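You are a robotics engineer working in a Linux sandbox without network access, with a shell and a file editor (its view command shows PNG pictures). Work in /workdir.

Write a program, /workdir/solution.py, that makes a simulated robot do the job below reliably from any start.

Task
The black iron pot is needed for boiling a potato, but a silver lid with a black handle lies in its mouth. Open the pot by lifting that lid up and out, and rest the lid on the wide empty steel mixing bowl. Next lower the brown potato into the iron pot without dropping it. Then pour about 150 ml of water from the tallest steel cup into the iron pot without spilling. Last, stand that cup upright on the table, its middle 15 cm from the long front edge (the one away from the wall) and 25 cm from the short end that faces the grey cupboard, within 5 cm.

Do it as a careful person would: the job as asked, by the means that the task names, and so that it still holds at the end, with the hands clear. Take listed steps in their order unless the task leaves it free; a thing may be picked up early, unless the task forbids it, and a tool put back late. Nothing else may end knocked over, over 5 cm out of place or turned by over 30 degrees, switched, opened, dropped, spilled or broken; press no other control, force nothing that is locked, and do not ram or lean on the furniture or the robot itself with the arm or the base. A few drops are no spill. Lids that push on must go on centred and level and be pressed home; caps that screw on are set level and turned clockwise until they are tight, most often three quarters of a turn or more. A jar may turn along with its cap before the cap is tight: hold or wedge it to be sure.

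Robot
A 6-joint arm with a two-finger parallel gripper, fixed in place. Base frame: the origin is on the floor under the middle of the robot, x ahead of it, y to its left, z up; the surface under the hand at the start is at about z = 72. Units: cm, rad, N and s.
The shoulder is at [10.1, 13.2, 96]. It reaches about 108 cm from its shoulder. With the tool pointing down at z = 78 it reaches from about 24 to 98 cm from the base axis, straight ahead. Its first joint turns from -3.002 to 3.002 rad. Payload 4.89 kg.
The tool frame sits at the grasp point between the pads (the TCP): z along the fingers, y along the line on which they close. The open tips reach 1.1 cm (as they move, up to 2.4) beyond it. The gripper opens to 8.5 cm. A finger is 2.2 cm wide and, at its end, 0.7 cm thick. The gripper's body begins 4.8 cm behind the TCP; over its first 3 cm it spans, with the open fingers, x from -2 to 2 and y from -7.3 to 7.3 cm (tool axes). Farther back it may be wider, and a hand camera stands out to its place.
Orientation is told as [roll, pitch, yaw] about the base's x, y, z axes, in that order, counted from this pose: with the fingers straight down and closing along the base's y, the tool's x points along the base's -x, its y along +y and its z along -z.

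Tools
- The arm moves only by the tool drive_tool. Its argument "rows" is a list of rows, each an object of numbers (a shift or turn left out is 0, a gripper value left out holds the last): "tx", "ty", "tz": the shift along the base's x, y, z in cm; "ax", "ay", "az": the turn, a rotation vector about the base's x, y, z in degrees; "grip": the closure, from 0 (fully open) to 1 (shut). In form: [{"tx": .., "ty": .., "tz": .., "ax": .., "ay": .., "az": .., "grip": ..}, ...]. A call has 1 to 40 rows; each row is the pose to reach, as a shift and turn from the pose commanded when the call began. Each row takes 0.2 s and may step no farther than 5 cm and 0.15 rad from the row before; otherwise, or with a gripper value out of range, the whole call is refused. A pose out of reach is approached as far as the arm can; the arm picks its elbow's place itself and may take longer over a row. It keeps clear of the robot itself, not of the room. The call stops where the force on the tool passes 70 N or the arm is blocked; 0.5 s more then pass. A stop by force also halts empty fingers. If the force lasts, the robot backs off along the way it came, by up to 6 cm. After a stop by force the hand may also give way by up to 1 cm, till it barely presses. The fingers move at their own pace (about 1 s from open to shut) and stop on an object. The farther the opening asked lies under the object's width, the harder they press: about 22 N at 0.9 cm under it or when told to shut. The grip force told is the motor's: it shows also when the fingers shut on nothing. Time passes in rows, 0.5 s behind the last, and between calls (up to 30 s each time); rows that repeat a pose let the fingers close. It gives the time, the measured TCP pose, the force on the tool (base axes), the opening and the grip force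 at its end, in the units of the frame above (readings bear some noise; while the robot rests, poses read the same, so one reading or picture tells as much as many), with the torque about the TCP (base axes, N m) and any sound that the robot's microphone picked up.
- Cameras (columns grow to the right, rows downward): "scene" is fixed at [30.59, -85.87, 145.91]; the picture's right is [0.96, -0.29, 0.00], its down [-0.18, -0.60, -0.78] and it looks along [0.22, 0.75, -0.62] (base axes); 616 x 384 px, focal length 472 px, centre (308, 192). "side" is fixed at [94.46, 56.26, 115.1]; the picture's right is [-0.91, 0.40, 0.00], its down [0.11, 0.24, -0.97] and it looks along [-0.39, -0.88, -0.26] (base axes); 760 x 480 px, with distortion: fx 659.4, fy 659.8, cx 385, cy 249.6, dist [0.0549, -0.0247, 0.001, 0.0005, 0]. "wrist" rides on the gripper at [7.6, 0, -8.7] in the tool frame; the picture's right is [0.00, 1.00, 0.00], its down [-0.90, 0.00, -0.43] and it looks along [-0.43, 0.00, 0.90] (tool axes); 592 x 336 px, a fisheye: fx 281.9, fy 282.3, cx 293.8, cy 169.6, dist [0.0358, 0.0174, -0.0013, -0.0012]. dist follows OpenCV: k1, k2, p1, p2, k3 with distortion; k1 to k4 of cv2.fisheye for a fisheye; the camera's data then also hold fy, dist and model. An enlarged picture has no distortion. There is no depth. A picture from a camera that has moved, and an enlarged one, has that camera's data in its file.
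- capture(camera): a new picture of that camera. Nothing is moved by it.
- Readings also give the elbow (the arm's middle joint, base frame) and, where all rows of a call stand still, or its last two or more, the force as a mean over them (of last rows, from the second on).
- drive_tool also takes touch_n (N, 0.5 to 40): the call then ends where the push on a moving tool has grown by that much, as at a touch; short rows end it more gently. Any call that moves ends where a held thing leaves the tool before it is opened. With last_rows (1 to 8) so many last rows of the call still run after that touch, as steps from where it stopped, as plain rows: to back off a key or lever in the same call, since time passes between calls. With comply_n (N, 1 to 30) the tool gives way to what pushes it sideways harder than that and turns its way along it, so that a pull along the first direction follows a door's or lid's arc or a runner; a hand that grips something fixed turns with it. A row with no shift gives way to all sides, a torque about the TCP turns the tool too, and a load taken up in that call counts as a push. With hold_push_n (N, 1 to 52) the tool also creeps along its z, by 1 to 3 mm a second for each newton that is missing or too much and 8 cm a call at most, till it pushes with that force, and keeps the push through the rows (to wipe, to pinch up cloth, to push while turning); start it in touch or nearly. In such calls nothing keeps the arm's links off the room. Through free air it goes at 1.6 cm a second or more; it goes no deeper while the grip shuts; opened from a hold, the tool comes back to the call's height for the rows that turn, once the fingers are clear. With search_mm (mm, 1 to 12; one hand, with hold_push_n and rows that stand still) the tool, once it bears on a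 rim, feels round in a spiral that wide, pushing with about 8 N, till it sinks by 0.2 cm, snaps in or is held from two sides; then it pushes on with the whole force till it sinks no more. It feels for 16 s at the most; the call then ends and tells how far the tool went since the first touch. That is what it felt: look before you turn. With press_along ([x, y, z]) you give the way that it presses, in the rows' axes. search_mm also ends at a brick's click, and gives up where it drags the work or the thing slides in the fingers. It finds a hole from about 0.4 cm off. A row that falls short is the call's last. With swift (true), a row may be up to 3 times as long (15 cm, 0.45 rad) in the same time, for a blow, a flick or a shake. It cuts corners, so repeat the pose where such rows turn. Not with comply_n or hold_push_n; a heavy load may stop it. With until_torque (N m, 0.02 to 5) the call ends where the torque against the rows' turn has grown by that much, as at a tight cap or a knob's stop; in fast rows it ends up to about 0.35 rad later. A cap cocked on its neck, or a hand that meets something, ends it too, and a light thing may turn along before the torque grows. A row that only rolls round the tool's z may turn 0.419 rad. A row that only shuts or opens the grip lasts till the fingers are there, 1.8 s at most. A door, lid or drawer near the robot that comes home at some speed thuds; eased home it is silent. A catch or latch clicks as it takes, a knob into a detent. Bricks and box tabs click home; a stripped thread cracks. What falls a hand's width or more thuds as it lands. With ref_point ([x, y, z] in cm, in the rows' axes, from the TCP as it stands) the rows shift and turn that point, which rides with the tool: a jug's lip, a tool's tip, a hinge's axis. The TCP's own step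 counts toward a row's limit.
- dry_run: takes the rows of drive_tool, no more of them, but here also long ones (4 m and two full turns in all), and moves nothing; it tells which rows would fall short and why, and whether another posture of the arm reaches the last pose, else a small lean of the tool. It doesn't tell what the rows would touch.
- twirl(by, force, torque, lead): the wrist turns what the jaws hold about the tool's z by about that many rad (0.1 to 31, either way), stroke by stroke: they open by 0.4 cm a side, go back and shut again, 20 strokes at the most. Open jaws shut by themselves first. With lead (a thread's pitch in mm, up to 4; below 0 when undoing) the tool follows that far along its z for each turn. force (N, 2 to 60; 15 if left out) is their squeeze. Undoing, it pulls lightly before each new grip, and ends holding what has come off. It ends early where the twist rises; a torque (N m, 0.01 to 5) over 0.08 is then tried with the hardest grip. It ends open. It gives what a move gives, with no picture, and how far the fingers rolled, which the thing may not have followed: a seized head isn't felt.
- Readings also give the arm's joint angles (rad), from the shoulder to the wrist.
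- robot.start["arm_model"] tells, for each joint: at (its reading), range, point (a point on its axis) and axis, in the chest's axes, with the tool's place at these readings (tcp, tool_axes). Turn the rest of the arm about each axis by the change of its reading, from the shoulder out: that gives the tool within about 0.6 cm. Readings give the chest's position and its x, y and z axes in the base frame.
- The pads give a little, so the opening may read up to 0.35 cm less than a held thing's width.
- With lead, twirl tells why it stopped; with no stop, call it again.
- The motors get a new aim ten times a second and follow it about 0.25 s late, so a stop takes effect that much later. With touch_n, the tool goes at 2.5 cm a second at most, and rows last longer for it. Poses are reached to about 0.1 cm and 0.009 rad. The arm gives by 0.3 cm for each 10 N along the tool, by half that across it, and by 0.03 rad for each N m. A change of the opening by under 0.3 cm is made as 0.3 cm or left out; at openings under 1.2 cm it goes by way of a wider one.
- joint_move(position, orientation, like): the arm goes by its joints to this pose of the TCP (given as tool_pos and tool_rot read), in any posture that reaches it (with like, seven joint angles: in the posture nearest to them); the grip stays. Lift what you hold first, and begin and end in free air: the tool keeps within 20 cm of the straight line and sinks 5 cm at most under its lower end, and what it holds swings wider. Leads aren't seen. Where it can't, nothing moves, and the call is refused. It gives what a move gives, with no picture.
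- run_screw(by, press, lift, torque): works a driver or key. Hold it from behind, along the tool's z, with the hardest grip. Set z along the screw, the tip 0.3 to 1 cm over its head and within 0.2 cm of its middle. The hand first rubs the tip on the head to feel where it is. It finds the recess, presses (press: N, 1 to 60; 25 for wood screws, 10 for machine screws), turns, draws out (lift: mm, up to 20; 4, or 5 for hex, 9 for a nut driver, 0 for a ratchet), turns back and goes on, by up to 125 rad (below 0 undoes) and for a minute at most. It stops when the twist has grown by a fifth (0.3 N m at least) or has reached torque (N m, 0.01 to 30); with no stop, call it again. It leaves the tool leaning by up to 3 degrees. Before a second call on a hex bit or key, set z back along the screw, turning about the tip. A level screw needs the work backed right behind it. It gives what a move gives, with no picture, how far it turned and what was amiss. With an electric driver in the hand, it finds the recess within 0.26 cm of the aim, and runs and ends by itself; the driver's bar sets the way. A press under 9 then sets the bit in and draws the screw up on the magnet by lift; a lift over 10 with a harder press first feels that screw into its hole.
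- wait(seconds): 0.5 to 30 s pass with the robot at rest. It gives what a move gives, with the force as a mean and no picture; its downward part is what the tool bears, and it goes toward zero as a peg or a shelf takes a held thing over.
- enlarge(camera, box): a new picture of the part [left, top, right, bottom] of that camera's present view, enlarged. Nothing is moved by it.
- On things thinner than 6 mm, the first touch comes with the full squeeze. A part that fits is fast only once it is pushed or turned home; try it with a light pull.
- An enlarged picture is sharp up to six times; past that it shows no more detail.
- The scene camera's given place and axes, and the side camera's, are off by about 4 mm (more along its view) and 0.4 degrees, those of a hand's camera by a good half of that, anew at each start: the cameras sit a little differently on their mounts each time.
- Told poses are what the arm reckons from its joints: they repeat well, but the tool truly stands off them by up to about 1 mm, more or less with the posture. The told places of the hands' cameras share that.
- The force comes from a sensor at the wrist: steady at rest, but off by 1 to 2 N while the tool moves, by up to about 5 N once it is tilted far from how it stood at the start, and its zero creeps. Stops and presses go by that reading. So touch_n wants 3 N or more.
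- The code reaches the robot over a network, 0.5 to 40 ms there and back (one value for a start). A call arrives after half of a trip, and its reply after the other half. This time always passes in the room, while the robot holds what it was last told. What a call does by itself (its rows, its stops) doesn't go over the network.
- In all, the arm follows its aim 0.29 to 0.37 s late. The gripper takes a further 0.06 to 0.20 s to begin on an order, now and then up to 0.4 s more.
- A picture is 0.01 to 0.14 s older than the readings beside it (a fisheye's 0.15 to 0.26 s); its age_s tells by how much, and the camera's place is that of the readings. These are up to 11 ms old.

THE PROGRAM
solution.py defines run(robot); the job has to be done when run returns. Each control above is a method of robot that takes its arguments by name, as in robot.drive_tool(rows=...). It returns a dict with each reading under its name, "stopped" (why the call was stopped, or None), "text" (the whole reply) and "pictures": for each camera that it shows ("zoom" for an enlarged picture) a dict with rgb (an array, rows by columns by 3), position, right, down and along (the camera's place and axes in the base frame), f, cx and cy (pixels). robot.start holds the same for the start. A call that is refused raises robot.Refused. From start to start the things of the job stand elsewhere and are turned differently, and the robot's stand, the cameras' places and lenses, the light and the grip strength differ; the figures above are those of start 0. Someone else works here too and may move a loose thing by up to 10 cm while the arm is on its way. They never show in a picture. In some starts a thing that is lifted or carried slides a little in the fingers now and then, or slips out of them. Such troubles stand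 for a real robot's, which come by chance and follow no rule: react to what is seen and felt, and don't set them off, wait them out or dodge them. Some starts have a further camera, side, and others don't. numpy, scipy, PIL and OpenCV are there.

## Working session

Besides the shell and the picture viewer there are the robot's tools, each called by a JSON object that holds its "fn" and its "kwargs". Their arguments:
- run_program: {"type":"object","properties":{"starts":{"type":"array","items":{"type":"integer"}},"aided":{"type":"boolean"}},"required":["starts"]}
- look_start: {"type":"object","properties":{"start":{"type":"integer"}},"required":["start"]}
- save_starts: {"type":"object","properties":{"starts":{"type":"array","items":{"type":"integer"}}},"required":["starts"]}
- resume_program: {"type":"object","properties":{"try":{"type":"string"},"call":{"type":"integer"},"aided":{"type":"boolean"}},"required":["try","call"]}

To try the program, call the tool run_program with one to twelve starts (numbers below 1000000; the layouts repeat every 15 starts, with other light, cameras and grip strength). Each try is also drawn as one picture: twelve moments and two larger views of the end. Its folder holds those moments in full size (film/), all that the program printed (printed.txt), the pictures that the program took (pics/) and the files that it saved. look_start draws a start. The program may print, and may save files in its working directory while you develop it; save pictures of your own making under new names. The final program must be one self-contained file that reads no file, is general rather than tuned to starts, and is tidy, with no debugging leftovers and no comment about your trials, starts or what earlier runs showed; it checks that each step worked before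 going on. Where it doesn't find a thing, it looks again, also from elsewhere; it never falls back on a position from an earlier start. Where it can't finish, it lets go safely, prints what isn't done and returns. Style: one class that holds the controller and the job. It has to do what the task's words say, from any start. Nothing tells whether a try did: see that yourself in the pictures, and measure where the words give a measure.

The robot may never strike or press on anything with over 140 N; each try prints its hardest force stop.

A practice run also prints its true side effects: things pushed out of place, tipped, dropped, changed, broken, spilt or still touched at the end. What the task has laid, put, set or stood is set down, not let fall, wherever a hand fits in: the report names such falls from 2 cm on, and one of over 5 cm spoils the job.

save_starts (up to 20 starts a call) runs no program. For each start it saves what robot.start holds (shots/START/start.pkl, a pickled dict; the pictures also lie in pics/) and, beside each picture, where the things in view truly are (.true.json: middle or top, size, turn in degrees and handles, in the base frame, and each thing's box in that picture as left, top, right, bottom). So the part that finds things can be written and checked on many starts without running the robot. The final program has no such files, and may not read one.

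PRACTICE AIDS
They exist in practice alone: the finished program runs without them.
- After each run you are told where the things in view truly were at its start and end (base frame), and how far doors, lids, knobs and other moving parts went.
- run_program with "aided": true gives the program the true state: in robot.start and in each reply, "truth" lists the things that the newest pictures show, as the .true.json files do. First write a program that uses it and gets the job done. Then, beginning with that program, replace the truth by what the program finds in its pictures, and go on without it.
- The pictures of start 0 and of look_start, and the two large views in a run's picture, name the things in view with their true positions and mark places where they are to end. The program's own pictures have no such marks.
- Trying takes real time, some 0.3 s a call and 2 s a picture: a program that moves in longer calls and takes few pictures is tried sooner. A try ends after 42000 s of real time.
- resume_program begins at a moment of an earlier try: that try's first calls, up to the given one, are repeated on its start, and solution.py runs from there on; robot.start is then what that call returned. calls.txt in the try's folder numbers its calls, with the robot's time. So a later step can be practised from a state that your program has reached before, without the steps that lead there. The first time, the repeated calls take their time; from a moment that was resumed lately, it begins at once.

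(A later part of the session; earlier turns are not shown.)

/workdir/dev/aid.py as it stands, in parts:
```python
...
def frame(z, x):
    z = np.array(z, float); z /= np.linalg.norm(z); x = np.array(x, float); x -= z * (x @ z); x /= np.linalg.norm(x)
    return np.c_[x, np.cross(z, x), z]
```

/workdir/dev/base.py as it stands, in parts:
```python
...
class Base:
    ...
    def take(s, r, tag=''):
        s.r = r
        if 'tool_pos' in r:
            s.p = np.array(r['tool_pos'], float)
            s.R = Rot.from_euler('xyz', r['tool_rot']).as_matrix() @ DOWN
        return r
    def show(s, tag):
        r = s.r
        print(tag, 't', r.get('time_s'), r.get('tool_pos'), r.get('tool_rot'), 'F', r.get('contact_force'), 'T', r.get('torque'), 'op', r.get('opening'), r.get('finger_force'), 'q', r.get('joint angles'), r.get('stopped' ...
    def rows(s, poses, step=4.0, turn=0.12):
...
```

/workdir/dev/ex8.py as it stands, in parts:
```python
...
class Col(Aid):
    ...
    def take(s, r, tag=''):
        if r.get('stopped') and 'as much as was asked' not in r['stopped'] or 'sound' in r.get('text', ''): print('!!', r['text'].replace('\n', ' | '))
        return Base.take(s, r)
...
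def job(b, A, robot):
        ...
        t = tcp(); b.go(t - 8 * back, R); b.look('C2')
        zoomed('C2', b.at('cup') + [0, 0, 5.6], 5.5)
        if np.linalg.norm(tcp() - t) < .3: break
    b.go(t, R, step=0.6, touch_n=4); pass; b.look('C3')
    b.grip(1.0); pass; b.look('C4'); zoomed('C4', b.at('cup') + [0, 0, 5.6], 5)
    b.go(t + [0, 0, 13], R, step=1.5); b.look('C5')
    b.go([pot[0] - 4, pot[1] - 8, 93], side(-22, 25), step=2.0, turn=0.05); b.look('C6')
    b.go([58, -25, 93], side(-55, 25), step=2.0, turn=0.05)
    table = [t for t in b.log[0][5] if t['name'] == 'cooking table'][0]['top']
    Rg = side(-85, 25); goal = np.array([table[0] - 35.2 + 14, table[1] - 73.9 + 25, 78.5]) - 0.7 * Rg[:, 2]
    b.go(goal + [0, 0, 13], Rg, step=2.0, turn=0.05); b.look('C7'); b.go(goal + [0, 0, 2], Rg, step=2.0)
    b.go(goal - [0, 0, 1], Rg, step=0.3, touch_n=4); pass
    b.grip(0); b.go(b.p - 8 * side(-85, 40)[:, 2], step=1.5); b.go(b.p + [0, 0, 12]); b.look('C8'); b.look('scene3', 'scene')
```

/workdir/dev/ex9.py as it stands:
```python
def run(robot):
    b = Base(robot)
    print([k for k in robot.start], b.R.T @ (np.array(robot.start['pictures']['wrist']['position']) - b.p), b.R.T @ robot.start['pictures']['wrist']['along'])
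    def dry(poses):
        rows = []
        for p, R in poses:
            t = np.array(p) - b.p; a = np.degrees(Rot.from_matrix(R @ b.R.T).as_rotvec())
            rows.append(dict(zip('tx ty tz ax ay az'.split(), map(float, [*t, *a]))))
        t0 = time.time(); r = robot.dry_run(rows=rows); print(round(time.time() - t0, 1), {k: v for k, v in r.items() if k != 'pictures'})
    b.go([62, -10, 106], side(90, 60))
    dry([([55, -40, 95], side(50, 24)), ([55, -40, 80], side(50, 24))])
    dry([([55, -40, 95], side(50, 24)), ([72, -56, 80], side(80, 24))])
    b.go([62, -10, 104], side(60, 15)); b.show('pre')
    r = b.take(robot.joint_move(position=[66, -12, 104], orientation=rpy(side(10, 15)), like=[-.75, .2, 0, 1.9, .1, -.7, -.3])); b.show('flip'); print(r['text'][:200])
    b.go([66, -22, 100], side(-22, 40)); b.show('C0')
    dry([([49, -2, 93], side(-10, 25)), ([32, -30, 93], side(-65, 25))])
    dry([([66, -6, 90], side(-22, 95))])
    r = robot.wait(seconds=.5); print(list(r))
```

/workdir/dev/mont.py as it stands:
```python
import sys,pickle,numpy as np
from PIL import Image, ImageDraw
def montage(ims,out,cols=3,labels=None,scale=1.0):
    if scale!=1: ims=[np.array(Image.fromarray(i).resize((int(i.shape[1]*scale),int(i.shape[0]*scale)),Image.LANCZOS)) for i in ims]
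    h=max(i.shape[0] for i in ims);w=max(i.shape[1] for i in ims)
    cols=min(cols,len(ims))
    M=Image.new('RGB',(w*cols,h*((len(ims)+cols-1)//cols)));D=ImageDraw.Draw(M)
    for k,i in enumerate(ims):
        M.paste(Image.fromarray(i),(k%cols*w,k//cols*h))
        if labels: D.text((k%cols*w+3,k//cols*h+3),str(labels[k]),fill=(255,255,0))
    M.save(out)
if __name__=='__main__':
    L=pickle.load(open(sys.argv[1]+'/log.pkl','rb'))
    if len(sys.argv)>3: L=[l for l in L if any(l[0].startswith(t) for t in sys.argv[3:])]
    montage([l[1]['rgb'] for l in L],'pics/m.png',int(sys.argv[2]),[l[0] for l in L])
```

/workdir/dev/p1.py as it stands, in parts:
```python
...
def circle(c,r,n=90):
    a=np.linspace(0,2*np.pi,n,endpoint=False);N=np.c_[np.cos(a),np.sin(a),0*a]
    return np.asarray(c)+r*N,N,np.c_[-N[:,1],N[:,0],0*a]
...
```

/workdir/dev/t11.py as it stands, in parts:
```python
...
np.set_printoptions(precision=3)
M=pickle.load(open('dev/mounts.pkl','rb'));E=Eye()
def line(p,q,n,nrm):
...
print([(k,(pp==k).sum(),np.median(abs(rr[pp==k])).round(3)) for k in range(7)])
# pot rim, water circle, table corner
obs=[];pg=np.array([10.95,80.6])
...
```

```bash
cd /workdir; cat > dev/main.py <<'EOF'
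"""Open the iron pot, put the potato in, add 150 ml of water and stand the cup aside.

Lengths are in cm, angles in degrees, and poses are 4 x 4 matrices in the base frame.
Things are found by matching models of their outlines to the wrist camera's pictures.
"""
from itertools import product
from types import SimpleNamespace

import cv2
import numpy as np
from numpy.linalg import inv, norm
from scipy.spatial.transform import Rotation


def shift(x=0.0, y=0.0, z=0.0):
    pose = np.eye(4)
    pose[:3, 3] = x, y, z
    return pose


def spin(x=0.0, y=0.0, z=0.0):
    """A turn about x, then y, then z."""
    pose = np.eye(4)
    pose[:3, :3] = Rotation.from_euler("xyz", [x, y, z], degrees=True).as_matrix()
    return pose


def nudge(change):
    """The pose given by a shift and a rotation vector."""
    pose = shift(*change[:3])
    pose[:3, :3] = Rotation.from_rotvec(change[3:], degrees=True).as_matrix()
    return pose


def change_between(start, end):
    """The shift and rotation vector, in base axes, that lead from one pose to another."""
    turn = Rotation.from_matrix(end[:3, :3] @ start[:3, :3].T)
    return np.r_[end[:3, 3] - start[:3, 3], turn.as_rotvec(degrees=True)]


def hand(heading, pitch):
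    """Fingers pointing towards `heading` and `pitch` below level, camera on top."""
    return spin(180, pitch - 90, heading)


def place(pose, points):
    return points @ pose[:3, :3].T + pose[:3, 3]


def bearing(vector):
    return np.degrees(np.arctan2(vector[1], vector[0]))


def apart(first, second):
    """The level distance between two poses."""
    return norm(first[:2, 3] - second[:2, 3])


def ring(radius, height, sign=0, width=None, power=2.0, count=72):
    """Outline rows of a circle or rounded oval: point, outward normal and contrast.

    The contrast's sign is +1 where it is brighter outside, -1 inside, 0 if either.
    """
    angles = np.linspace(0, 2 * np.pi, count, endpoint=False)
    rays = np.c_[np.cos(angles), np.sin(angles)]
    axes = np.array([radius, width or radius])
    points = rays / norm(rays / axes, power, axis=1, keepdims=True)
    normals = np.sign(points) * abs(points / axes) ** (power - 1) / axes
    normals /= norm(normals, axis=1, keepdims=True)
    return np.c_[points, np.full(count, height), normals, np.full(count, sign)]


def edge(start, end, normal, sign=0, count=20):
    """Outline rows of a straight edge."""
    return np.c_[np.linspace(start, end, count), np.tile([*normal, sign], (count, 1))]


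TABLE = 72.0
TRAVEL_HEIGHT = 98.0
BASE_AXIS = np.array([6.0, 0.0])
WRIST_CAMERA = np.array([7.6, 0.0, -8.7])
SIGHT_AREA = ((0.0, 115.0), (-85.0, 40.0))
ATTEMPTS = 4

WATER_ML = 150.0
GOAL_FROM_CORNER = (15.0, 25.0)

# Each thing's frame lies in the middle of its underside, x along its length or handle.
BOWL_HEIGHT = 6.2
POT_FLOOR, POT_RADIUS = 0.4, 10.5
POTATO_MIDDLE = 2.6
DOME_RADIUS, DOME_HEIGHT = 7.21, 1.98
LID_IN_POT = shift(0.68, 0, 4.14) @ spin(y=-25)
LID_GRASP = shift(12.7, 0, 1.3)
CUP_GRASP = shift(z=6.5) @ hand(0, 25) @ shift(z=-0.7)
CUP_RADIUS, CUP_RIM, CUP_DEPTH, CUP_TAPER = 3.861, 10.833, 10.58, 0.0512

DISC = np.r_[ring(8.83, 0.76), ring(7.58, 0.975, count=48),
             ring(DOME_RADIUS, DOME_HEIGHT, count=48)]
HANDLE = np.r_[edge((9.5, 1.37, 1.25), (19, 1.37, 1.25), (0, 1)),
               edge((9.5, -1.37, 1.25), (19, -1.37, 1.25), (0, -1)),
               edge((8.7, -0.9, 1.55), (8.7, 0.9, 1.55), (-1, 0), 1, 6),
               edge((19.26, -0.9, 1.25), (19.26, 0.9, 1.25), (1, 0), 0, 6)]
OUTLINES = {
    "bowl": np.r_[ring(7.264, 6.075, -1), ring(6.861, 5.844, 1)],
    "cup": np.r_[ring(4.289, 11.03), ring(CUP_RADIUS, CUP_RIM, 1)],
    "pot": ring(11.16, 8.6, 1, count=144),
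    "potato": ring(4.55, 2.7, -1, width=3.3, power=2.4),
    "table corner": np.r_[edge((0, 1, 0), (0, 45, 0), (-1, 0), -1, 150),
                          edge((1, 0, 0), (30, 0, 0), (0, -1), -1, 150)],
    "lid": np.r_[DISC, HANDLE],
    "lid disc": DISC,
    "lid handle": HANDLE,
}
YAWS = {"potato": range(0, 180, 12), "table corner": range(-12, 13)}
LEAST_SUPPORT = {"bowl": 0.6, "cup": 0.6, "pot": 0.55, "potato": 0.85,
                 "table corner": 0.72, "lid": 0.45}

# Things as upright cylinders (x, radius, height) and the open hand as balls (x, y, z, radius).
BODIES = {
    "bowl": [(0, 7.3, BOWL_HEIGHT)],
    "cup": [(0, 4.3, 11.2)],
    "pot": [(0, 11.2, 8.8)],
    "potato": [(-1.3, 3.3, 5.3), (1.3, 3.3, 5.3)],
    "lid": [(0, 8.9, 2.0), (0, 0.6, 4.4)] + [(x, 1.5, 2.0) for x in (10, 12, 14, 16, 18)],
}
HAND_BALLS = np.array(
    [(0, side * y, z, radius) for side in (-1, 1) for y, z, radius in
     ((4.3, 0.3, 1.2), (4.6, -1.7, 1.3), (5.4, -4.2, 1.8), (4.0, -6.5, 2.0))]
    + [(0, 0, -8, 3.0), (-4.2, 0, -10, 1.7), (8.3, 0, -10, 2.6),
       (0, 0, -13, 3.9), (0, 0, -18, 4.6), (0, 0, -24, 5.2)])

# Views over the table from the arm's starting posture, and with its wrist folded under.
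LOOKOUTS = [shift(44, -32, 116) @ hand(180, 72), shift(62, -8, 110) @ hand(90, 82),
            shift(64, -38, 110) @ hand(90, 82), shift(44, -8, 114) @ hand(180, 80),
            shift(72, -24, 112) @ hand(180, 90), shift(36, -46, 114) @ hand(150, 80)]
FOLDED_LOOKOUTS = [shift(66, -22, 100) @ hand(-22, 40), shift(66, -36, 106) @ hand(-30, 50),
                   shift(68, -8, 106) @ hand(-10, 50), shift(52, -26, 106) @ hand(-45, 60)]
FOLDED_JOINTS = [-0.75, 0.2, 0.0, 1.9, 0.1, -0.7, -0.3]

# The pour: the hand's heading, the cup's tipping direction from it, and the lip's path.
POUR_HEADING, POUR_ASIDE = 20.0, 30.0
LIP_PAST_MIDDLE = 2.5
LIP_HEIGHTS = ((0, 20, 40, 50, 60, 70, 80), (21.0, 19.5, 16.5, 14.7, 13.0, 11.5, 10.0))
POUR_RATE, POUR_LAG = 10.0, 4.0


class Cook:
    """The controller and the job. A step that goes wrong raises RuntimeError."""

    def __init__(self, robot):
        self.robot = robot
        self.mount = np.eye(4)   # how the wrist camera sits off its told place
        self.places = {}         # where each thing was last seen or put
        self.holding = None      # the name of the thing in the fingers
        self.held = None         # its pose in the tool frame
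        self.taken_at = None     # the tool's pose when it was picked up
        self.folded = False      # whether the wrist is folded under
        self.goal = None         # where the cup is to stand
        self.fill = None         # ml in the cup before any pouring
        self.read(robot.start)

    # ------------------------------------------------------------------ moving

    def read(self, reply):
        self.tool = shift(*reply["tool_pos"]) @ spin(*np.degrees(reply["tool_rot"])) @ spin(y=180)
        self.opening = reply["opening"]
        self.force = np.array(reply["contact_force"])
        return reply

    def wait(self, seconds):
        self.read(self.robot.wait(seconds=seconds))

    def rows(self, path):
        keys = ("tx", "ty", "tz", "ax", "ay", "az")
        return [dict(zip(keys, change_between(self.tool, pose).tolist())) for pose in path]

    def path(self, targets, step, turn):
        """Poses on straight lines through the targets, at most `step` and `turn` apart."""
        poses = [self.tool]
        for target in targets:
            start = poses[-1]
            change = change_between(start, target)
            count = int(max(norm(change[:3]) / step, norm(change[3:]) / turn)) + 1
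            for share in np.arange(1, count + 1) / count:
                pose = nudge(share * change) @ shift(*-start[:3, 3]) @ start
                poses.append(shift(*start[:3, 3]) @ pose)
        return poses[1:]

    def follow(self, path, touch=None):
        """Drive along the path; tell whether a touch of `touch` N ended it."""
        options = {"touch_n": touch} if touch else {}
        for first in range(0, len(path), 40):
            part = path[first:first + 40]
            stopped = self.read(self.robot.drive_tool(rows=self.rows(part), **options))["stopped"]
            if self.holding and self.opening < 1.5:
                raise RuntimeError(f"the {self.holding} slipped out of the fingers")
            if touch and stopped and "as much as was asked" in stopped:
                return True
            if stopped:
                raise RuntimeError(f"a move was stopped: {stopped}")
            miss = change_between(self.tool, part[-1])
            if norm(miss[:3]) > 1.5 or norm(miss[3:]) > 4:
                raise RuntimeError("the arm fell short of a pose")
        return False

    def move(self, *targets, step=4.0, turn=7.0, touch=None):
        return self.follow(self.path(targets, step, turn), touch)

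    def reachable(self, *targets):
        path = self.path(targets, 25.0, 30.0)
        return "would fall short" not in self.robot.dry_run(rows=self.rows(path))

    def raised(self, pose, height=TRAVEL_HEIGHT):
        return shift(z=max(0.0, height - pose[2, 3])) @ pose

    def route(self, target):
        """The way to a pose: up, over everything and down, never the wrong way round."""
        start, end = self.raised(self.tool), self.raised(target)
        if self.folded or norm(change_between(start, end)[3:]) < 120:
            return [start, end, target]
        return [start, shift(*(start[:3, 3] + end[:3, 3]) / 2) @ hand(150, 85), end, target]

    def travel(self, target):
        self.move(*self.route(target))

    def fold_wrist(self):
        """Change to the posture in which the hand can point level and away from the robot."""
        if self.folded:
            return
        self.travel(shift(62, -10, 104) @ hand(60, 15))
        angles = Rotation.from_matrix((hand(10, 15) @ spin(y=180))[:3, :3]).as_euler("xyz")
        self.read(self.robot.joint_move(position=[66, -12, 104], orientation=angles.tolist(),
                                        like=FOLDED_JOINTS))
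        self.folded = True

    def clearance(self, tool, name):
        """The gap between the hand at this pose and all known things but the named one."""
        balls = place(tool, HAND_BALLS[:, :3])
        gaps = [np.inf]
        for other in self.places.keys() & BODIES.keys() - {name}:
            for x, radius, height in BODIES[other]:
                offsets = balls - place(self.places[other], np.array([x, 0, height]))
                beside = np.maximum(norm(offsets[:, :2], axis=1) - radius, 0)
                gaps.append(min(np.hypot(beside, np.maximum(offsets[:, 2], 0)) - HAND_BALLS[:, 3]))
        return min(gaps)

    def choose(self, options, room, way):
        """The first option with enough room, else the roomiest, whose way is in reach."""
        for option in sorted(options, key=lambda option: -min(room(option), 1.0)):
            if self.reachable(*way(option)):
                return option
        raise RuntimeError("no suitable pose is in reach")

    # ---------------------------------------------------------------- gripping

    def set_opening(self, width):
        grip = float(np.clip(1 - width / 8.5, 0, 1))
        self.read(self.robot.drive_tool(rows=[{"grip": grip}]))

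    def grasp(self, name, least, most):
        """Shut the fingers on a thing and check that its width is between them."""
        self.set_opening(0)
        if not least < self.opening < most:
            raise RuntimeError(f"the fingers missed the {name}")
        self.holding, self.taken_at = name, self.tool
        self.held = inv(self.tool) @ self.places[name]

    def tool_for(self, pose):
        """The tool's pose that brings the held thing to this pose."""
        return pose @ inv(self.held)

    def lower(self, tool, early):
        """Go down until the held thing stands, no more than `early` cm above the tool pose."""
        self.move(shift(z=early + 1.0) @ tool, step=2.0)
        for _ in range(2):
            if not self.move(shift(z=-1.2) @ tool, step=0.3, touch=4):
                break
            if self.tool[2, 3] < tool[2, 3] + early:
                return
        raise RuntimeError(f"the {self.holding} did not come to rest where it should")

    def release(self):
        """Open the fingers and draw them clear of what they held or reached for."""
        name, self.holding = self.holding, None
        if name:
            self.places[name] = self.tool @ self.held
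        self.set_opening(max(self.opening + 1.6, 6.0))
        if self.folded:
            self.move(self.backed_off(self.tool, 8), step=1.5)
        self.move(self.raised(self.tool, min(self.tool[2, 3] + 10, TRAVEL_HEIGHT)), step=2.0)

    @staticmethod
    def backed_off(tool, distance):
        """A pose on the slanting line along which the hand comes to the cup and leaves it."""
        return tool @ shift(0.26 * distance, 0, -0.97 * distance)

    def let_go(self):
        """Put back whatever is held, open the hand and raise it."""
        try:
            if self.holding and self.opening > 1.5:
                above = shift(z=14) @ self.taken_at
                self.move(self.raised(self.tool, above[2, 3]), step=2.0)
                self.move(shift(*self.tool[:3, 3] - above[:3, 3]) @ above, above, step=2.0, turn=3.0)
                self.move(shift(z=-3) @ self.taken_at, step=0.4, touch=5)
        except (RuntimeError, self.robot.Refused) as trouble:
            print(f"Putting the {self.holding} back: {trouble}.")
        try:
            self.release()
        except (RuntimeError, self.robot.Refused) as trouble:
            print(f"Clearing the hand: {trouble}.")

    # ------------------------------------------------------------------ seeing

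    def look(self):
        """A picture from the wrist camera, taken once the arm has settled."""
        self.wait(0.5)
        return self.view_of(self.robot.capture(camera="wrist")["pictures"]["wrist"])

    def view_of(self, picture):
        camera = shift(*picture["position"])
        camera[:3, :3] = np.c_[picture["right"], picture["down"], picture["along"]]
        rgb = picture["rgb"].astype(np.float32)
        view = SimpleNamespace(
            camera=camera, holding=self.holding,
            focal=np.array([picture["f"], picture.get("fy", picture["f"])]),
            centre=np.array([picture["cx"], picture["cy"]]) - 0.5,
            lens=[*picture["dist"][::-1], 1.0],
            grey=cv2.GaussianBlur(rgb.mean(2), (0, 0), 0.7),
            yellow=cv2.GaussianBlur(rgb[..., 0] - rgb[..., 2], (0, 0), 1.0))
        inner, tip = self.opening / 2 - 0.15, 2.5 - 1.3 * (self.opening / 8.5) ** 2
        pad = [(inner, tip), (inner + 1.15, tip), (inner, tip - 4.2), (inner + 1.75, tip - 4.2)]
        knuckle = [(inner, tip - 3.7), (inner + 3.05, tip - 3.9), (inner + 3.55, -6.5), (0.8, -6.5)]
        fingers = [np.array([(x, side * y, z) for y, z in part for x in (-1.4, front)])
                   for side in (-1, 1) for part, front in ((pad, 1.3), (knuckle, 1.9))]
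        whole = np.pad(np.ones(np.subtract(view.grey.shape, 6), np.float32), 3)
        view.past_fingers = view.past_load = self.cover(view, whole, self.tool, fingers)
        if self.holding:
            load = [np.r_[ring(radius, 0), ring(radius, height)][:, :3] + (x, 0, 0)
                    for x, radius, height in BODIES[self.holding]]
            view.past_load = self.cover(view, view.past_fingers, self.tool @ self.held, load)
        return view

    def cover(self, view, mask, pose, solids):
        """The mask with the hulls of these point sets blanked out."""
        mask = mask.copy()
        for points in solids:
            pixels = self.project(view, self.relative(view, pose), points)
            cv2.fillConvexPoly(mask, cv2.convexHull(pixels.astype(np.int32)), 0)
        return mask

    def relative(self, view, pose):
        """A pose in the frame of the view's camera."""
        return inv(view.camera @ self.mount) @ pose

    @staticmethod
    def project(view, relative, points):
        rays = place(relative, points)
        radius = np.hypot(rays[..., 0], rays[..., 1]) + 1e-9
        angle = np.arctan2(radius, rays[..., 2])
        bent = angle * np.polyval(view.lens, np.minimum(angle, 1.5) ** 2)
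        return rays[..., :2] * (bent / radius)[..., None] * view.focal + view.centre

    @staticmethod
    def sample(image, pixels):
        return cv2.remap(image, pixels.astype(np.float32), None, cv2.INTER_LINEAR)

    @staticmethod
    def layers(view, name):
        """The picture channel that shows a thing best, and the mask of where it can show."""
        is_held = view.holding is not None and name.startswith(view.holding + " ") or name == view.holding
        return (view.yellow if name == "potato" else view.grey,
                view.past_fingers if is_held else view.past_load)

    def trace(self, view, name, relative):
        """An outline in the picture: pixels, unit normals, pixels per cm and visibility."""
        points, outward = OUTLINES[name][:, :3], OUTLINES[name][:, 3:5] @ np.eye(2, 3)
        pixels, ahead, outside = self.project(view, relative, np.array(
            [points, points + 0.01 * np.cross((0, 0, 1), outward), points + 0.01 * outward]))
        scale = norm(ahead - pixels, axis=1) + 1e-9
        normals = (ahead - pixels)[:, ::-1] * (1, -1) / scale[:, None]
        normals *= np.sign(np.sum((outside - pixels) * normals, axis=1))[:, None]
        seen = self.sample(self.layers(view, name)[1], pixels[None])[0] > 0.9
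        if name.startswith("lid"):
            eye = inv(relative)[:3, 3]
            below = (DOME_HEIGHT - points[:, 2]) / max(eye[2] - DOME_HEIGHT, 0.1)
            crossing = points + (eye - points) * (below / (1 + below))[:, None]
            seen &= (below <= 0) | (norm(crossing[:, :2], axis=1) > DOME_RADIUS + 0.2)
        return pixels, normals, 100 * scale, seen

    def slope(self, image, pixels, directions):
        return (self.sample(image, pixels + 0.7 * directions)
                - self.sample(image, pixels - 0.7 * directions))

    def edges(self, view, name, relative, reach):
        """Match the outline to picture edges within `reach` cm: points, pixels and normals."""
        pixels, normals, scale, seen = self.trace(view, name, relative)
        steps = np.linspace(-1, 1, 31)
        offsets = np.maximum(reach * scale, 1.5)[:, None] * steps
        lines = pixels[:, None] + normals[:, None] * offsets[..., None]
        slopes = self.slope(self.layers(view, name)[0], lines, normals[:, None])
        signs = OUTLINES[name][:, 5:]
        slopes = np.where(signs == 0, abs(slopes), slopes * signs) * (1 - 0.3 * steps ** 2)
        best = slopes.argmax(1)
        good = seen & (slopes.max(1) > 4) & (best > 0) & (best < len(steps) - 1)
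        return OUTLINES[name][good, :3], lines[good, best[good]], (normals / scale[:, None])[good]

    def support(self, view, name, pose):
        """How well the picture's edges run along the outline at this pose, up to 1."""
        pixels, normals, _, seen = self.trace(view, name, self.relative(view, pose))
        image, signs = self.layers(view, name)[0], OUTLINES[name][:, 5]
        across, along = self.slope(image, pixels[None], np.array([normals, normals[:, ::-1] * (1, -1)]))
        power = across ** 2 + along ** 2 + 9
        scores = np.where(signs == 0, (across ** 2 - along ** 2) / power, signs * across / np.sqrt(power))
        return scores[seen].sum() / max(seen.sum(), 0.55 * len(seen))

    def fit(self, views, name, pose, slack, reaches=(0.3, 0.2, 0.12), mount_slack=(0,) * 6):
        """Refine a pose, and the camera's mount if it is given slack, on the views' edges.

        A slack is the expected error along and about the frame's own axes; 0 keeps it fixed.
        """
        slack = np.r_[slack, mount_slack]
        free = np.flatnonzero(slack)
        prior = 1 / slack[free] ** 2
        starts = [self.relative(view, pose) for view in views]
        change = np.zeros(12)

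        def relatives(change):
            before, after = inv(nudge(change[6:])), nudge(change[:6])
            return [before @ start @ after for start in starts]

        def errors(change):
            return np.concatenate([
                np.sum((self.project(view, relative, points) - pixels) * normals, axis=1)
                for view, relative, (points, pixels, normals) in zip(views, relatives(change), matches)])

        for reach in reaches:
            matches = [self.edges(view, name, relative, reach)
                       for view, relative in zip(views, relatives(change))]
            error = errors(change)
            rates = np.array([errors(change + step) - error for step in 1e-3 * np.eye(12)[free]]) / 1e-3
            step = np.zeros(len(free))
            for _ in range(5):
                weighted = rates * 0.1 / ((reach / 4) ** 2 + (error + step @ rates) ** 2)
                step = -np.linalg.solve(weighted @ rates.T + np.diag(prior),
                                        weighted @ error + prior * change[free])
            change[free] += step
        self.mount = self.mount @ nudge(change[6:])
        return pose @ nudge(change[:6])

    def candidates(self, view, name, level=TABLE, count=3):
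        """The likeliest poses of a thing standing at this level, anywhere in the view."""
        outline = OUTLINES[name]
        cell = 0.25 if name in YAWS else 0.15
        xs, ys = np.meshgrid(*(np.arange(*span, cell) for span in SIGHT_AREA))
        plane = np.stack([xs, ys, np.full_like(xs, outline[:, 2].mean())], axis=-1)
        pixels = self.project(view, self.relative(view, shift(z=level)), plane)
        image, seen = (self.sample(layer, pixels) for layer in self.layers(view, name))
        slopes = (cv2.Sobel(image, -1, 1, 0) + 1j * cv2.Sobel(image, -1, 0, 1)) / 8
        slopes *= seen / np.sqrt(abs(slopes) ** 2 + 9)
        fields = np.float32([seen, slopes.real, slopes.imag, (slopes ** 2).real, (slopes ** 2).imag])
        half = int(norm(outline[:, :2], axis=1).max() / cell) + 4
        yaws, maps = YAWS.get(name, [0]), []
        for yaw in yaws:
            points, normals = ((outline[:, [0, 3]] + 1j * outline[:, [1, 4]]) * np.exp(1j * np.radians(yaw))).T
            signed, unsigned = normals * outline[:, 5], normals ** 2 * (outline[:, 5] == 0)
            kernels = np.zeros((2 * half + 1, 2 * half + 1, 5), np.float32)
            cells = np.rint(np.array([points.imag, points.real]) / cell).astype(int) + half
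            np.add.at(kernels, tuple(cells), np.c_[abs(normals), signed.real, signed.imag,
                                                   unsigned.real, unsigned.imag] / len(points))
            kernels = cv2.GaussianBlur(kernels, (0, 0), 0.7).transpose(2, 0, 1)
            visible, *parts = (cv2.filter2D(field, -1, kernel, borderType=cv2.BORDER_CONSTANT)
                               for field, kernel in zip(fields, kernels) if kernel.any())
            maps.append(sum(parts) / np.maximum(visible, 0.55))
        scores, turns, poses = np.max(maps, axis=0), np.argmax(maps, axis=0), []
        for _ in range(count):
            peak = np.unravel_index(scores.argmax(), scores.shape)
            poses.append(shift(xs[peak], ys[peak], level) @ spin(z=yaws[turns[peak]]))
            scores[np.hypot(xs - xs[peak], ys - ys[peak]) < 3] = -1
        return poses

    def best(self, view, name, poses):
        return max(poses, key=lambda pose: self.support(view, name, pose))

    def match_standing(self, view, name):
        slack = (1, 1, 0, 0, 0, 10 if name in YAWS else 0)
        reaches = (0.8, 0.6, 0.5) if name in YAWS else (0.3, 0.2, 0.12)
        return self.best(view, name, [self.fit([view], name, pose, slack, reaches)
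                                      for pose in self.candidates(view, name)])

    def match_lid(self, view):
        """The lid as it was last seen, aslant in the pot, or flat on the bowl or the table."""
        seeds = [self.places["lid"]] if "lid" in self.places else []
        seeds += [self.places["pot"] @ spin(z=yaw) @ LID_IN_POT for yaw in range(0, 360, 20)]
        for level in (TABLE, TABLE + BOWL_HEIGHT):
            seeds += self.candidates(view, "lid disc", level, 2)
        disc = self.best(view, "lid disc", [
            self.fit([view], "lid disc", seed, (1, 1, 1, 6, 6, 0), (0.8, 0.5, 0.3, 0.2, 0.12))
            for seed in seeds])
        turned = sorted((disc @ spin(z=yaw) for yaw in np.arange(0, 360, 0.5)),
                        key=lambda pose: -self.support(view, "lid handle", pose))
        return self.best(view, "lid", [self.fit([view], "lid", pose, (0.3, 0.3, 0.3, 2, 2, 3))
                                       for pose in turned[:6]])

    def spot(self, name, view):
        """Note where the view shows a thing; tell whether it does."""
        pose = self.match_lid(view) if name == "lid" else self.match_standing(view, name)
        found = self.support(view, name, pose) >= LEAST_SUPPORT[name]
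        if found:
            self.places[name] = pose
        return found

    def find(self, name, *first):
        """Look for a thing from the given poses and then, empty-handed, from all lookouts."""
        others = [] if self.holding else FOLDED_LOOKOUTS if self.folded else LOOKOUTS
        for lookout in [*first, *others]:
            way = [lookout] if self.holding else self.route(lookout)
            if self.reachable(*way):
                self.move(*way, **({"step": 2.5, "turn": 3.0} if self.holding else {}))
                if self.spot(name, self.look()):
                    return self.places[name]
        raise RuntimeError(f"the {name} is nowhere to be seen")

    def confirm(self, name, tolerance):
        """Look at a thing again; tell whether it still is where it was thought to be."""
        before = self.places[name]
        if not self.spot(name, self.look()):
            raise RuntimeError(f"the {name} is no longer in sight")
        return norm(self.places[name][:3, 3] - before[:3, 3]) < tolerance

    def track(self, view):
        """Measure how the held lid or cup sits in the fingers now."""
        name, fits = self.holding, []
        for x, z, angle in product((0, -0.8, -1.6), (0, 0.8, -0.6), (0, -8, 8, -16, 16)):
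            seed = self.tool @ shift(x, 0, z) @ spin(y=angle) @ self.held
            fits.append(self.fit([view], name, seed, (0.6, 0.2, 0.6, 1, 6, 1 if name == "lid" else 0),
                                 (0.5, 0.3, 0.2, 0.12, 0.08)))
        pose = self.best(view, name, fits)
        if self.support(view, name, pose) < LEAST_SUPPORT[name]:
            raise RuntimeError(f"the {name} does not sit properly in the fingers")
        self.held = inv(self.tool) @ pose
EOF
cat > dev/off.py <<'EOF'
import pickle,glob,sys,time,collections,numpy as np
sys.path.insert(0,'/workdir/dev')
import main
from main import *
np.set_printoptions(precision=2,suppress=True,linewidth=190)
class Fake:
    start=dict(tool_pos=[0,0,0],tool_rot=[0,0,0],opening=8.5,contact_force=[0,0,0])
def load(run): return {l[0]:l for l in pickle.load(open(run+'/log.pkl','rb'))}
def T(p,R): M=shift(*p);M[:3,:3]=R;return M
def true(k,name):
    if name=='lid': return shift(*k['centre'])@spin(0,-k['tilt'],k['yaw'])@shift(-5.35,0,-2.2)
    return shift(*k['centre'][:2],k['centre'][2]-{'bowl':3.1,'cup':5.6,'pot':4.4,'potato':2.6}[name])@spin(z=k['yaw'])
def view(C,l,holding=None):
    C.tool=T(l[2],l[3]);C.opening=l[6] if len(l)>6 else 8.5;C.holding=holding
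    if holding: C.held=inv(C.tool)@true(l[4][holding],holding)
    return C.view_of(l[1])
R10=[r for r in sorted(glob.glob('/workdir/runs/010_*')) if not r.endswith('13')]
ROLD=[f[:-8] for f in sorted(glob.glob('/workdir/runs/00[789]_*/log.pkl')) if not f.endswith(('007_start2/log.pkl','007_start6/log.pkl'))]
def calibrate(C,L,tags=('K0','K1','K2','K3')):
    V=[view(C,L[t]) for t in tags];P=[C.match_standing(v,'bowl') for v in V]
    p=shift(*np.mean([q[:3,3] for q in P],0))
    p=C.fit(V,'bowl',p,(2,2,0,0,0,0),(1.2,.9,.6,.4,.25,.15,.12),(.3,.3,.3,.3,.3,.3))
    return p,[C.support(v,'bowl',p) for v in V],P
EOF
cat > dev/u1.py <<'EOF'
exec(open('/workdir/dev/off.py').read())
M=pickle.load(open('dev/mounts.pkl','rb'))
for run in R10:
    L=load(run);C=Cook(Fake);t=time.time();p,s,P=calibrate(C,L);v=view(C,L['K0'])
    ch=change_between(v.camera,v.camera@C.mount);R=C.tool[:3,:3];m=M[run[9:]]
    print(run[-8:],p[:2,3]-L['K0'][4]['bowl']['centre'][:2],np.array(s),R.T@ch[:3]-m[:3],R.T@ch[3:]-np.degrees(m[3:]),'spread',max(apart(q,p) for q in P).round(2),round(time.time()-t,1))
EOF
python3 dev/u1.py
```

```text
0_start0 [-0.1  -0.03] [0.94 0.98 0.95 0.95] [-0.09  0.07 -0.02] [0.03 0.13 0.18] spread 0.42 0.8
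_start10 [0.01 0.02] [0.99 0.99 0.99 0.99] [-0.05 -0.   -0.05] [ 0.03  0.11 -0.13] spread 0.22 0.8
_start12 [-0.1   0.04] [0.98 0.98 0.99 0.99] [0.   0.02 0.01] [-0.   -0.03  0.06] spread 0.1 0.7
_start14 [ 0.   -0.05] [0.99 0.98 0.99 0.99] [ 0.03 -0.01  0.03] [-0.03 -0.1  -0.01] spread 0.1 0.7
0_start2 [ 0.03 -0.07] [0.99 0.97 0.99 0.99] [ 0.02 -0.04  0.01] [-0.11 -0.04  0.03] spread 0.12 0.7
0_start6 [ 0.01 -0.01] [0.98 0.96 0.99 0.99] [-0.02 -0.01 -0.01] [ 0.03  0.03 -0.15] spread 0.32 0.7
0_start8 [0. 0.] [0.98 0.96 0.99 0.99] [ 0.06 -0.01  0.05] [ 0.07 -0.16 -0.25] spread 0.26 0.8
```

```bash
cd /workdir; cat > dev/u2.py <<'EOF'
exec(open('/workdir/dev/off.py').read())
import multiprocessing as mp
cv2.setNumThreads(1)
PLAN={'bowl':'V1 V2 V3 V4 L0 L6 L7 P0','pot':'V1 V2 V3 V4 L2 P0 P5 P6 C0 C6','cup':'V1 V2 V3 V4 P0 P6 C0 C1 C2 C3 C8','potato':'V1 V2 V3 V4 P0 P1 P2 P6','table corner':'V1 V3 V4 P0','lid':'V1 V2 V4 L1 L2 L3 L9 P0 P6'}
HOLD={'L4':'lid','L5':'lid','L6':'lid','L7':'lid','L8':'lid','P4':'potato','P5':'potato','C4':'cup','C5':'cup','C6':'cup','C7':'cup'}
def one(run):
    L=load(run);C=Cook(Fake);out=[]
    if 'K0' in L: calibrate(C,L)
    tab=[t for t in L['scene0'][5] if t['name']=='cooking table'][0]['top']
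    for name,tags in PLAN.items():
        if len(sys.argv)>2 and name not in sys.argv[2:]: continue
        for tg in tags.split():
            if tg not in L: continue
            v=view(C,L[tg],HOLD.get(tg));K=dict(L['V4'][4]);K.update(L[tg][4])
            tr=shift(tab[0]-35.2,tab[1]-73.9,72) if name=='table corner' else true(K[name],name)
            C.places={'pot':true(K['pot'],'pot')};t=time.time()
            p=C.match_lid(v) if name=='lid' else C.match_standing(v,name)
            d=p[:3,3]-tr[:3,3];a=norm(change_between(tr,p)[3:]) if name in('lid','table corner') else abs((bearing(p[:,0])-bearing(tr[:,0])+90)%180-90) if name=='potato' else 0
            out.append((name,tg,run,C.support(v,name,p),norm(d[:2] if name!='lid' else d),a,time.time()-t,p[:3,3]-[tab[0]-58.5,tab[1]-13.4,0],d))
    return out
with mp.Pool(2) as P: res=sum(P.map(one,R10 if sys.argv[1]=='new' else ROLD),[])
G=collections.defaultdict(list)
for r in res: G[r[:2]].append(r)
for k,a in G.items():
    ok=[r for r in a if r[4]<2.5 and r[5]<25];bad=[r for r in a if not(r[4]<2.5 and r[5]<25)];s=''
    if ok: o=np.array([r[3:7] for r in ok]);s+=f'ok {len(ok)} sup {o[:,0].min():.2f}/{np.median(o[:,0]):.2f} err {np.median(o[:,1]):.2f}/{o[:,1].max():.2f} ang {o[:,2].max():.1f} t {o[:,3].mean():.1f} bias {np.mean([r[8] for r in ok],0)}'
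    if bad: w=max(bad,key=lambda r:r[3]);s+=f' | FALSE {len(bad)} max {w[3]:.2f} at {w[7]} {w[2][-8:]} ang {w[5]:.0f}'
    print(k,s)
EOF
time python3 dev/u2.py new
```

```text
('bowl', 'V1') ok 7 sup 0.74/0.88 err 0.11/0.23 ang 0.0 t 0.2 bias [-0.08 -0.02  0.  ]
('bowl', 'V2') ok 6 sup 0.75/0.90 err 0.11/0.16 ang 0.0 t 0.2 bias [-0.03 -0.03  0.  ] | FALSE 1 max 0.20 at [66.57 -6.67 72.  ] 0_start6 ang 0
('bowl', 'V3') ok 7 sup 0.75/0.97 err 0.10/0.14 ang 0.0 t 0.2 bias [-0.03 -0.02  0.  ]
('bowl', 'V4') ok 7 sup 0.62/0.74 err 0.21/0.27 ang 0.0 t 0.2 bias [-0.08 -0.08  0.  ]
('bowl', 'L0') ok 7 sup 0.62/0.74 err 0.10/0.23 ang 0.0 t 0.2 bias [-0.01  0.    0.  ]
('bowl', 'L6') ok 7 sup 0.74/0.86 err 0.13/0.27 ang 0.0 t 0.2 bias [-0.05 -0.06  0.  ]
('bowl', 'L7') ok 7 sup 0.35/0.35 err 0.07/0.14 ang 0.0 t 0.2 bias [-0.02 -0.04  0.  ]
('bowl', 'P0') ok 2 sup 0.29/0.30 err 0.61/0.91 ang 0.0 t 0.2 bias [ 0.53 -0.3   0.  ] | FALSE 5 max 0.36 at [ 85.58 -18.52  72.  ] 0_start8 ang 0
('pot', 'V1') ok 2 sup 0.57/0.57 err 1.29/2.45 ang 0.0 t 0.3 bias [-0.96 -0.68  0.  ] | FALSE 5 max 0.86 at [39.28 43.99 72.  ] 0_start2 ang 0
('pot', 'V2') ok 7 sup 0.69/0.75 err 0.68/0.84 ang 0.0 t 0.3 bias [-0.33 -0.26  0.  ]
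('pot', 'V3')  | FALSE 7 max 0.54 at [ 86.44 -15.8   72.  ] 0_start2 ang 0
('pot', 'V4') ok 7 sup 0.61/0.69 err 0.11/0.49 ang 0.0 t 0.3 bias [-0.04 -0.04  0.  ]
('pot', 'L2') ok 7 sup 0.74/0.84 err 0.09/0.11 ang 0.0 t 0.2 bias [ 0.   -0.03  0.  ]
('pot', 'P0') ok 6 sup 0.70/0.83 err 0.15/0.28 ang 0.0 t 0.2 bias [0.09 0.14 0.  ] | FALSE 1 max 0.89 at [40.02 44.86 72.  ] 0_start2 ang 0
('pot', 'P5') ok 7 sup 0.78/0.84 err 0.35/0.43 ang 0.0 t 0.2 bias [-0.07 -0.35  0.  ]
('pot', 'P6') ok 7 sup 0.55/0.63 err 0.10/0.36 ang 0.0 t 0.2 bias [-0.03 -0.12  0.  ]
('pot', 'C0') ok 3 sup 0.44/0.51 err 0.17/1.19 ang 0.0 t 0.2 bias [-0.29 -0.19  0.  ] | FALSE 4 max 0.61 at [ 51.76 -62.45  72.  ] 0_start2 ang 0
('pot', 'C6')  | FALSE 7 max 0.53 at [85.44 10.01 72.  ] _start10 ang 0
('cup', 'V1')  | FALSE 7 max 0.67 at [ 56.99 -51.96  72.  ] _start12 ang 0
('cup', 'V2') ok 7 sup 0.68/0.83 err 0.09/0.25 ang 0.0 t 0.2 bias [-0.07 -0.03  0.  ]
('cup', 'V3') ok 7 sup 0.71/0.82 err 0.13/0.19 ang 0.0 t 0.3 bias [-0.05 -0.02  0.  ]
('cup', 'V4')  | FALSE 7 max 0.69 at [ 61.28 -44.13  72.  ] 0_start0 ang 0
('cup', 'P0')  | FALSE 7 max 0.70 at [ 30.24 -57.76  72.  ] _start12 ang 0
('cup', 'P6')  | FALSE 7 max 0.64 at [ 81.21 -13.3   72.  ] 0_start6 ang 0
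('cup', 'C0') ok 7 sup 0.65/0.75 err 0.10/0.27 ang 0.0 t 0.2 bias [-0.07 -0.01  0.  ]
('cup', 'C1') ok 7 sup 0.97/0.98 err 0.06/0.16 ang 0.0 t 0.2 bias [-0.02 -0.02  0.  ]
('cup', 'C2') ok 7 sup 0.72/0.73 err 0.07/0.20 ang 0.0 t 0.2 bias [-0.02 -0.02  0.  ]
('cup', 'C3') ok 7 sup 0.84/0.87 err 0.07/0.19 ang 0.0 t 0.2 bias [-0.02 -0.03  0.  ]
('cup', 'C8') ok 7 sup 0.94/0.95 err 0.07/0.14 ang 0.0 t 0.2 bias [-0.02 -0.02  0.  ]
('potato', 'V1') ok 7 sup 0.96/0.99 err 0.23/0.32 ang 15.1 t 0.7 bias [-0.06 -0.15  0.  ]
('potato', 'V2')  | FALSE 7 max 0.91 at [64.62 26.08 72.  ] _start10 ang 4
('potato', 'V3') ok 4 sup 0.98/0.98 err 0.23/0.35 ang 10.1 t 0.7 bias [ 0.09 -0.12  0.  ] | FALSE 3 max 0.66 at [ 86.77 -54.41  72.  ] _start14 ang 61
('potato', 'V4') ok 5 sup 0.95/0.98 err 0.27/0.79 ang 14.0 t 0.7 bias [-0.21 -0.23  0.  ] | FALSE 2 max 0.87 at [ 60.39 -55.09  72.  ] 0_start0 ang 31
('potato', 'P0') ok 7 sup 0.96/0.99 err 0.24/0.29 ang 14.5 t 0.8 bias [-0.05 -0.13  0.  ]
('potato', 'P1') ok 7 sup 0.98/0.99 err 0.22/0.30 ang 8.2 t 0.7 bias [-0.03 -0.09  0.  ]
('potato', 'P2') ok 7 sup 0.83/0.90 err 0.22/0.87 ang 7.5 t 0.7 bias [ 0.05 -0.3   0.  ]
('potato', 'P6') ok 7 sup 0.98/0.98 err 0.16/0.44 ang 7.9 t 0.8 bias [-0.04 -0.13 -0.4 ]
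('table corner', 'V1') ok 7 sup 0.90/0.92 err 0.62/0.68 ang 0.3 t 1.7 bias [-0.26 -0.53  0.  ]
('table corner', 'V3') ok 6 sup 0.91/0.93 err 0.62/0.82 ang 0.2 t 1.7 bias [-0.29 -0.53  0.  ] | FALSE 1 max 0.54 at [116.57 -65.46  72.  ] 0_start6 ang 3
('table corner', 'V4') ok 3 sup 0.74/0.75 err 1.00/1.24 ang 0.9 t 1.4 bias [-0.05 -0.93  0.  ] | FALSE 4 max 0.77 at [53.9   7.76 72.  ] 0_start0 ang 5
('table corner', 'P0') ok 5 sup 0.91/0.98 err 0.53/0.72 ang 0.2 t 1.4 bias [-0.28 -0.49  0.  ] | FALSE 2 max 0.92 at [ 26.   -61.08  72.  ] 0_start6 ang 0
('lid', 'V1')  | FALSE 7 max 0.68 at [ 64.72 -37.25  72.46] _start10 ang 45
('lid', 'V2') ok 7 sup 0.76/0.77 err 0.14/0.24 ang 1.0 t 0.7 bias [-0.03 -0.08 -0.02]
('lid', 'V4') ok 7 sup 0.83/0.85 err 0.18/0.27 ang 1.6 t 0.7 bias [-0.04 -0.08  0.08]
('lid', 'L1') ok 7 sup 0.81/0.84 err 0.11/0.18 ang 0.9 t 0.7 bias [-0.01 -0.08 -0.03]
('lid', 'L2') ok 7 sup 0.78/0.80 err 0.09/0.13 ang 0.5 t 0.7 bias [-0.   -0.07 -0.01]
('lid', 'L3') ok 7 sup 0.72/0.74 err 0.08/0.11 ang 0.6 t 0.7 bias [-0.   -0.05 -0.03]
('lid', 'L9') ok 7 sup 0.89/0.92 err 0.10/0.15 ang 0.7 t 0.7 bias [0.01 0.01 0.02]
('lid', 'P0') ok 7 sup 0.85/0.90 err 0.14/0.23 ang 1.2 t 0.7 bias [ 0.01 -0.03 -0.  ]
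('lid', 'P6') ok 3 sup 0.58/0.84 err 0.27/1.06 ang 13.6 t 0.7 bias [-0.05 -0.44  0.11] | FALSE 4 max 0.83 at [ 62.95 -36.68  78.54] _start10 ang 53
real	1m44.295s
user	2m41.668s
sys	0m7.145s
```

```bash
cd /workdir; cat > dev/u3.py <<'EOF'
exec(open('/workdir/dev/off.py').read())
from mont import montage
ims=[];lab=[]
for run in R10[:3]:
    L=load(run);C=Cook(Fake);calibrate(C,L)
    for tg in ('V4','P6','C0','C6'):
        v=view(C,L[tg],'cup' if tg=='C6' else None);tr=true(L['V4'][4]['pot'],'pot')
        px,n,s,seen=C.trace(v,'pot',C.relative(v,tr));im=(255*(L[tg][1]['rgb']/255.)**.55).astype(np.uint8);im[v.past_load<.5]//=np.array([2,1,2],np.uint8)
        sl=C.slope(v.grey,px[None],n[None])[0]
        for u,g in list(zip(px+4*n,sl))[::2]: cv2.circle(im,tuple(u.round().astype(int)),1,(0,255,0) if g>5 else (255,255,0) if g>2 else (255,0,0),-1)
        ims.append(im[:,40:520]);lab.append(run[-8:]+tg)
montage(ims,'pics/m.png',4,lab)
EOF
python3 dev/u3.py
```

```text
(no output)
```

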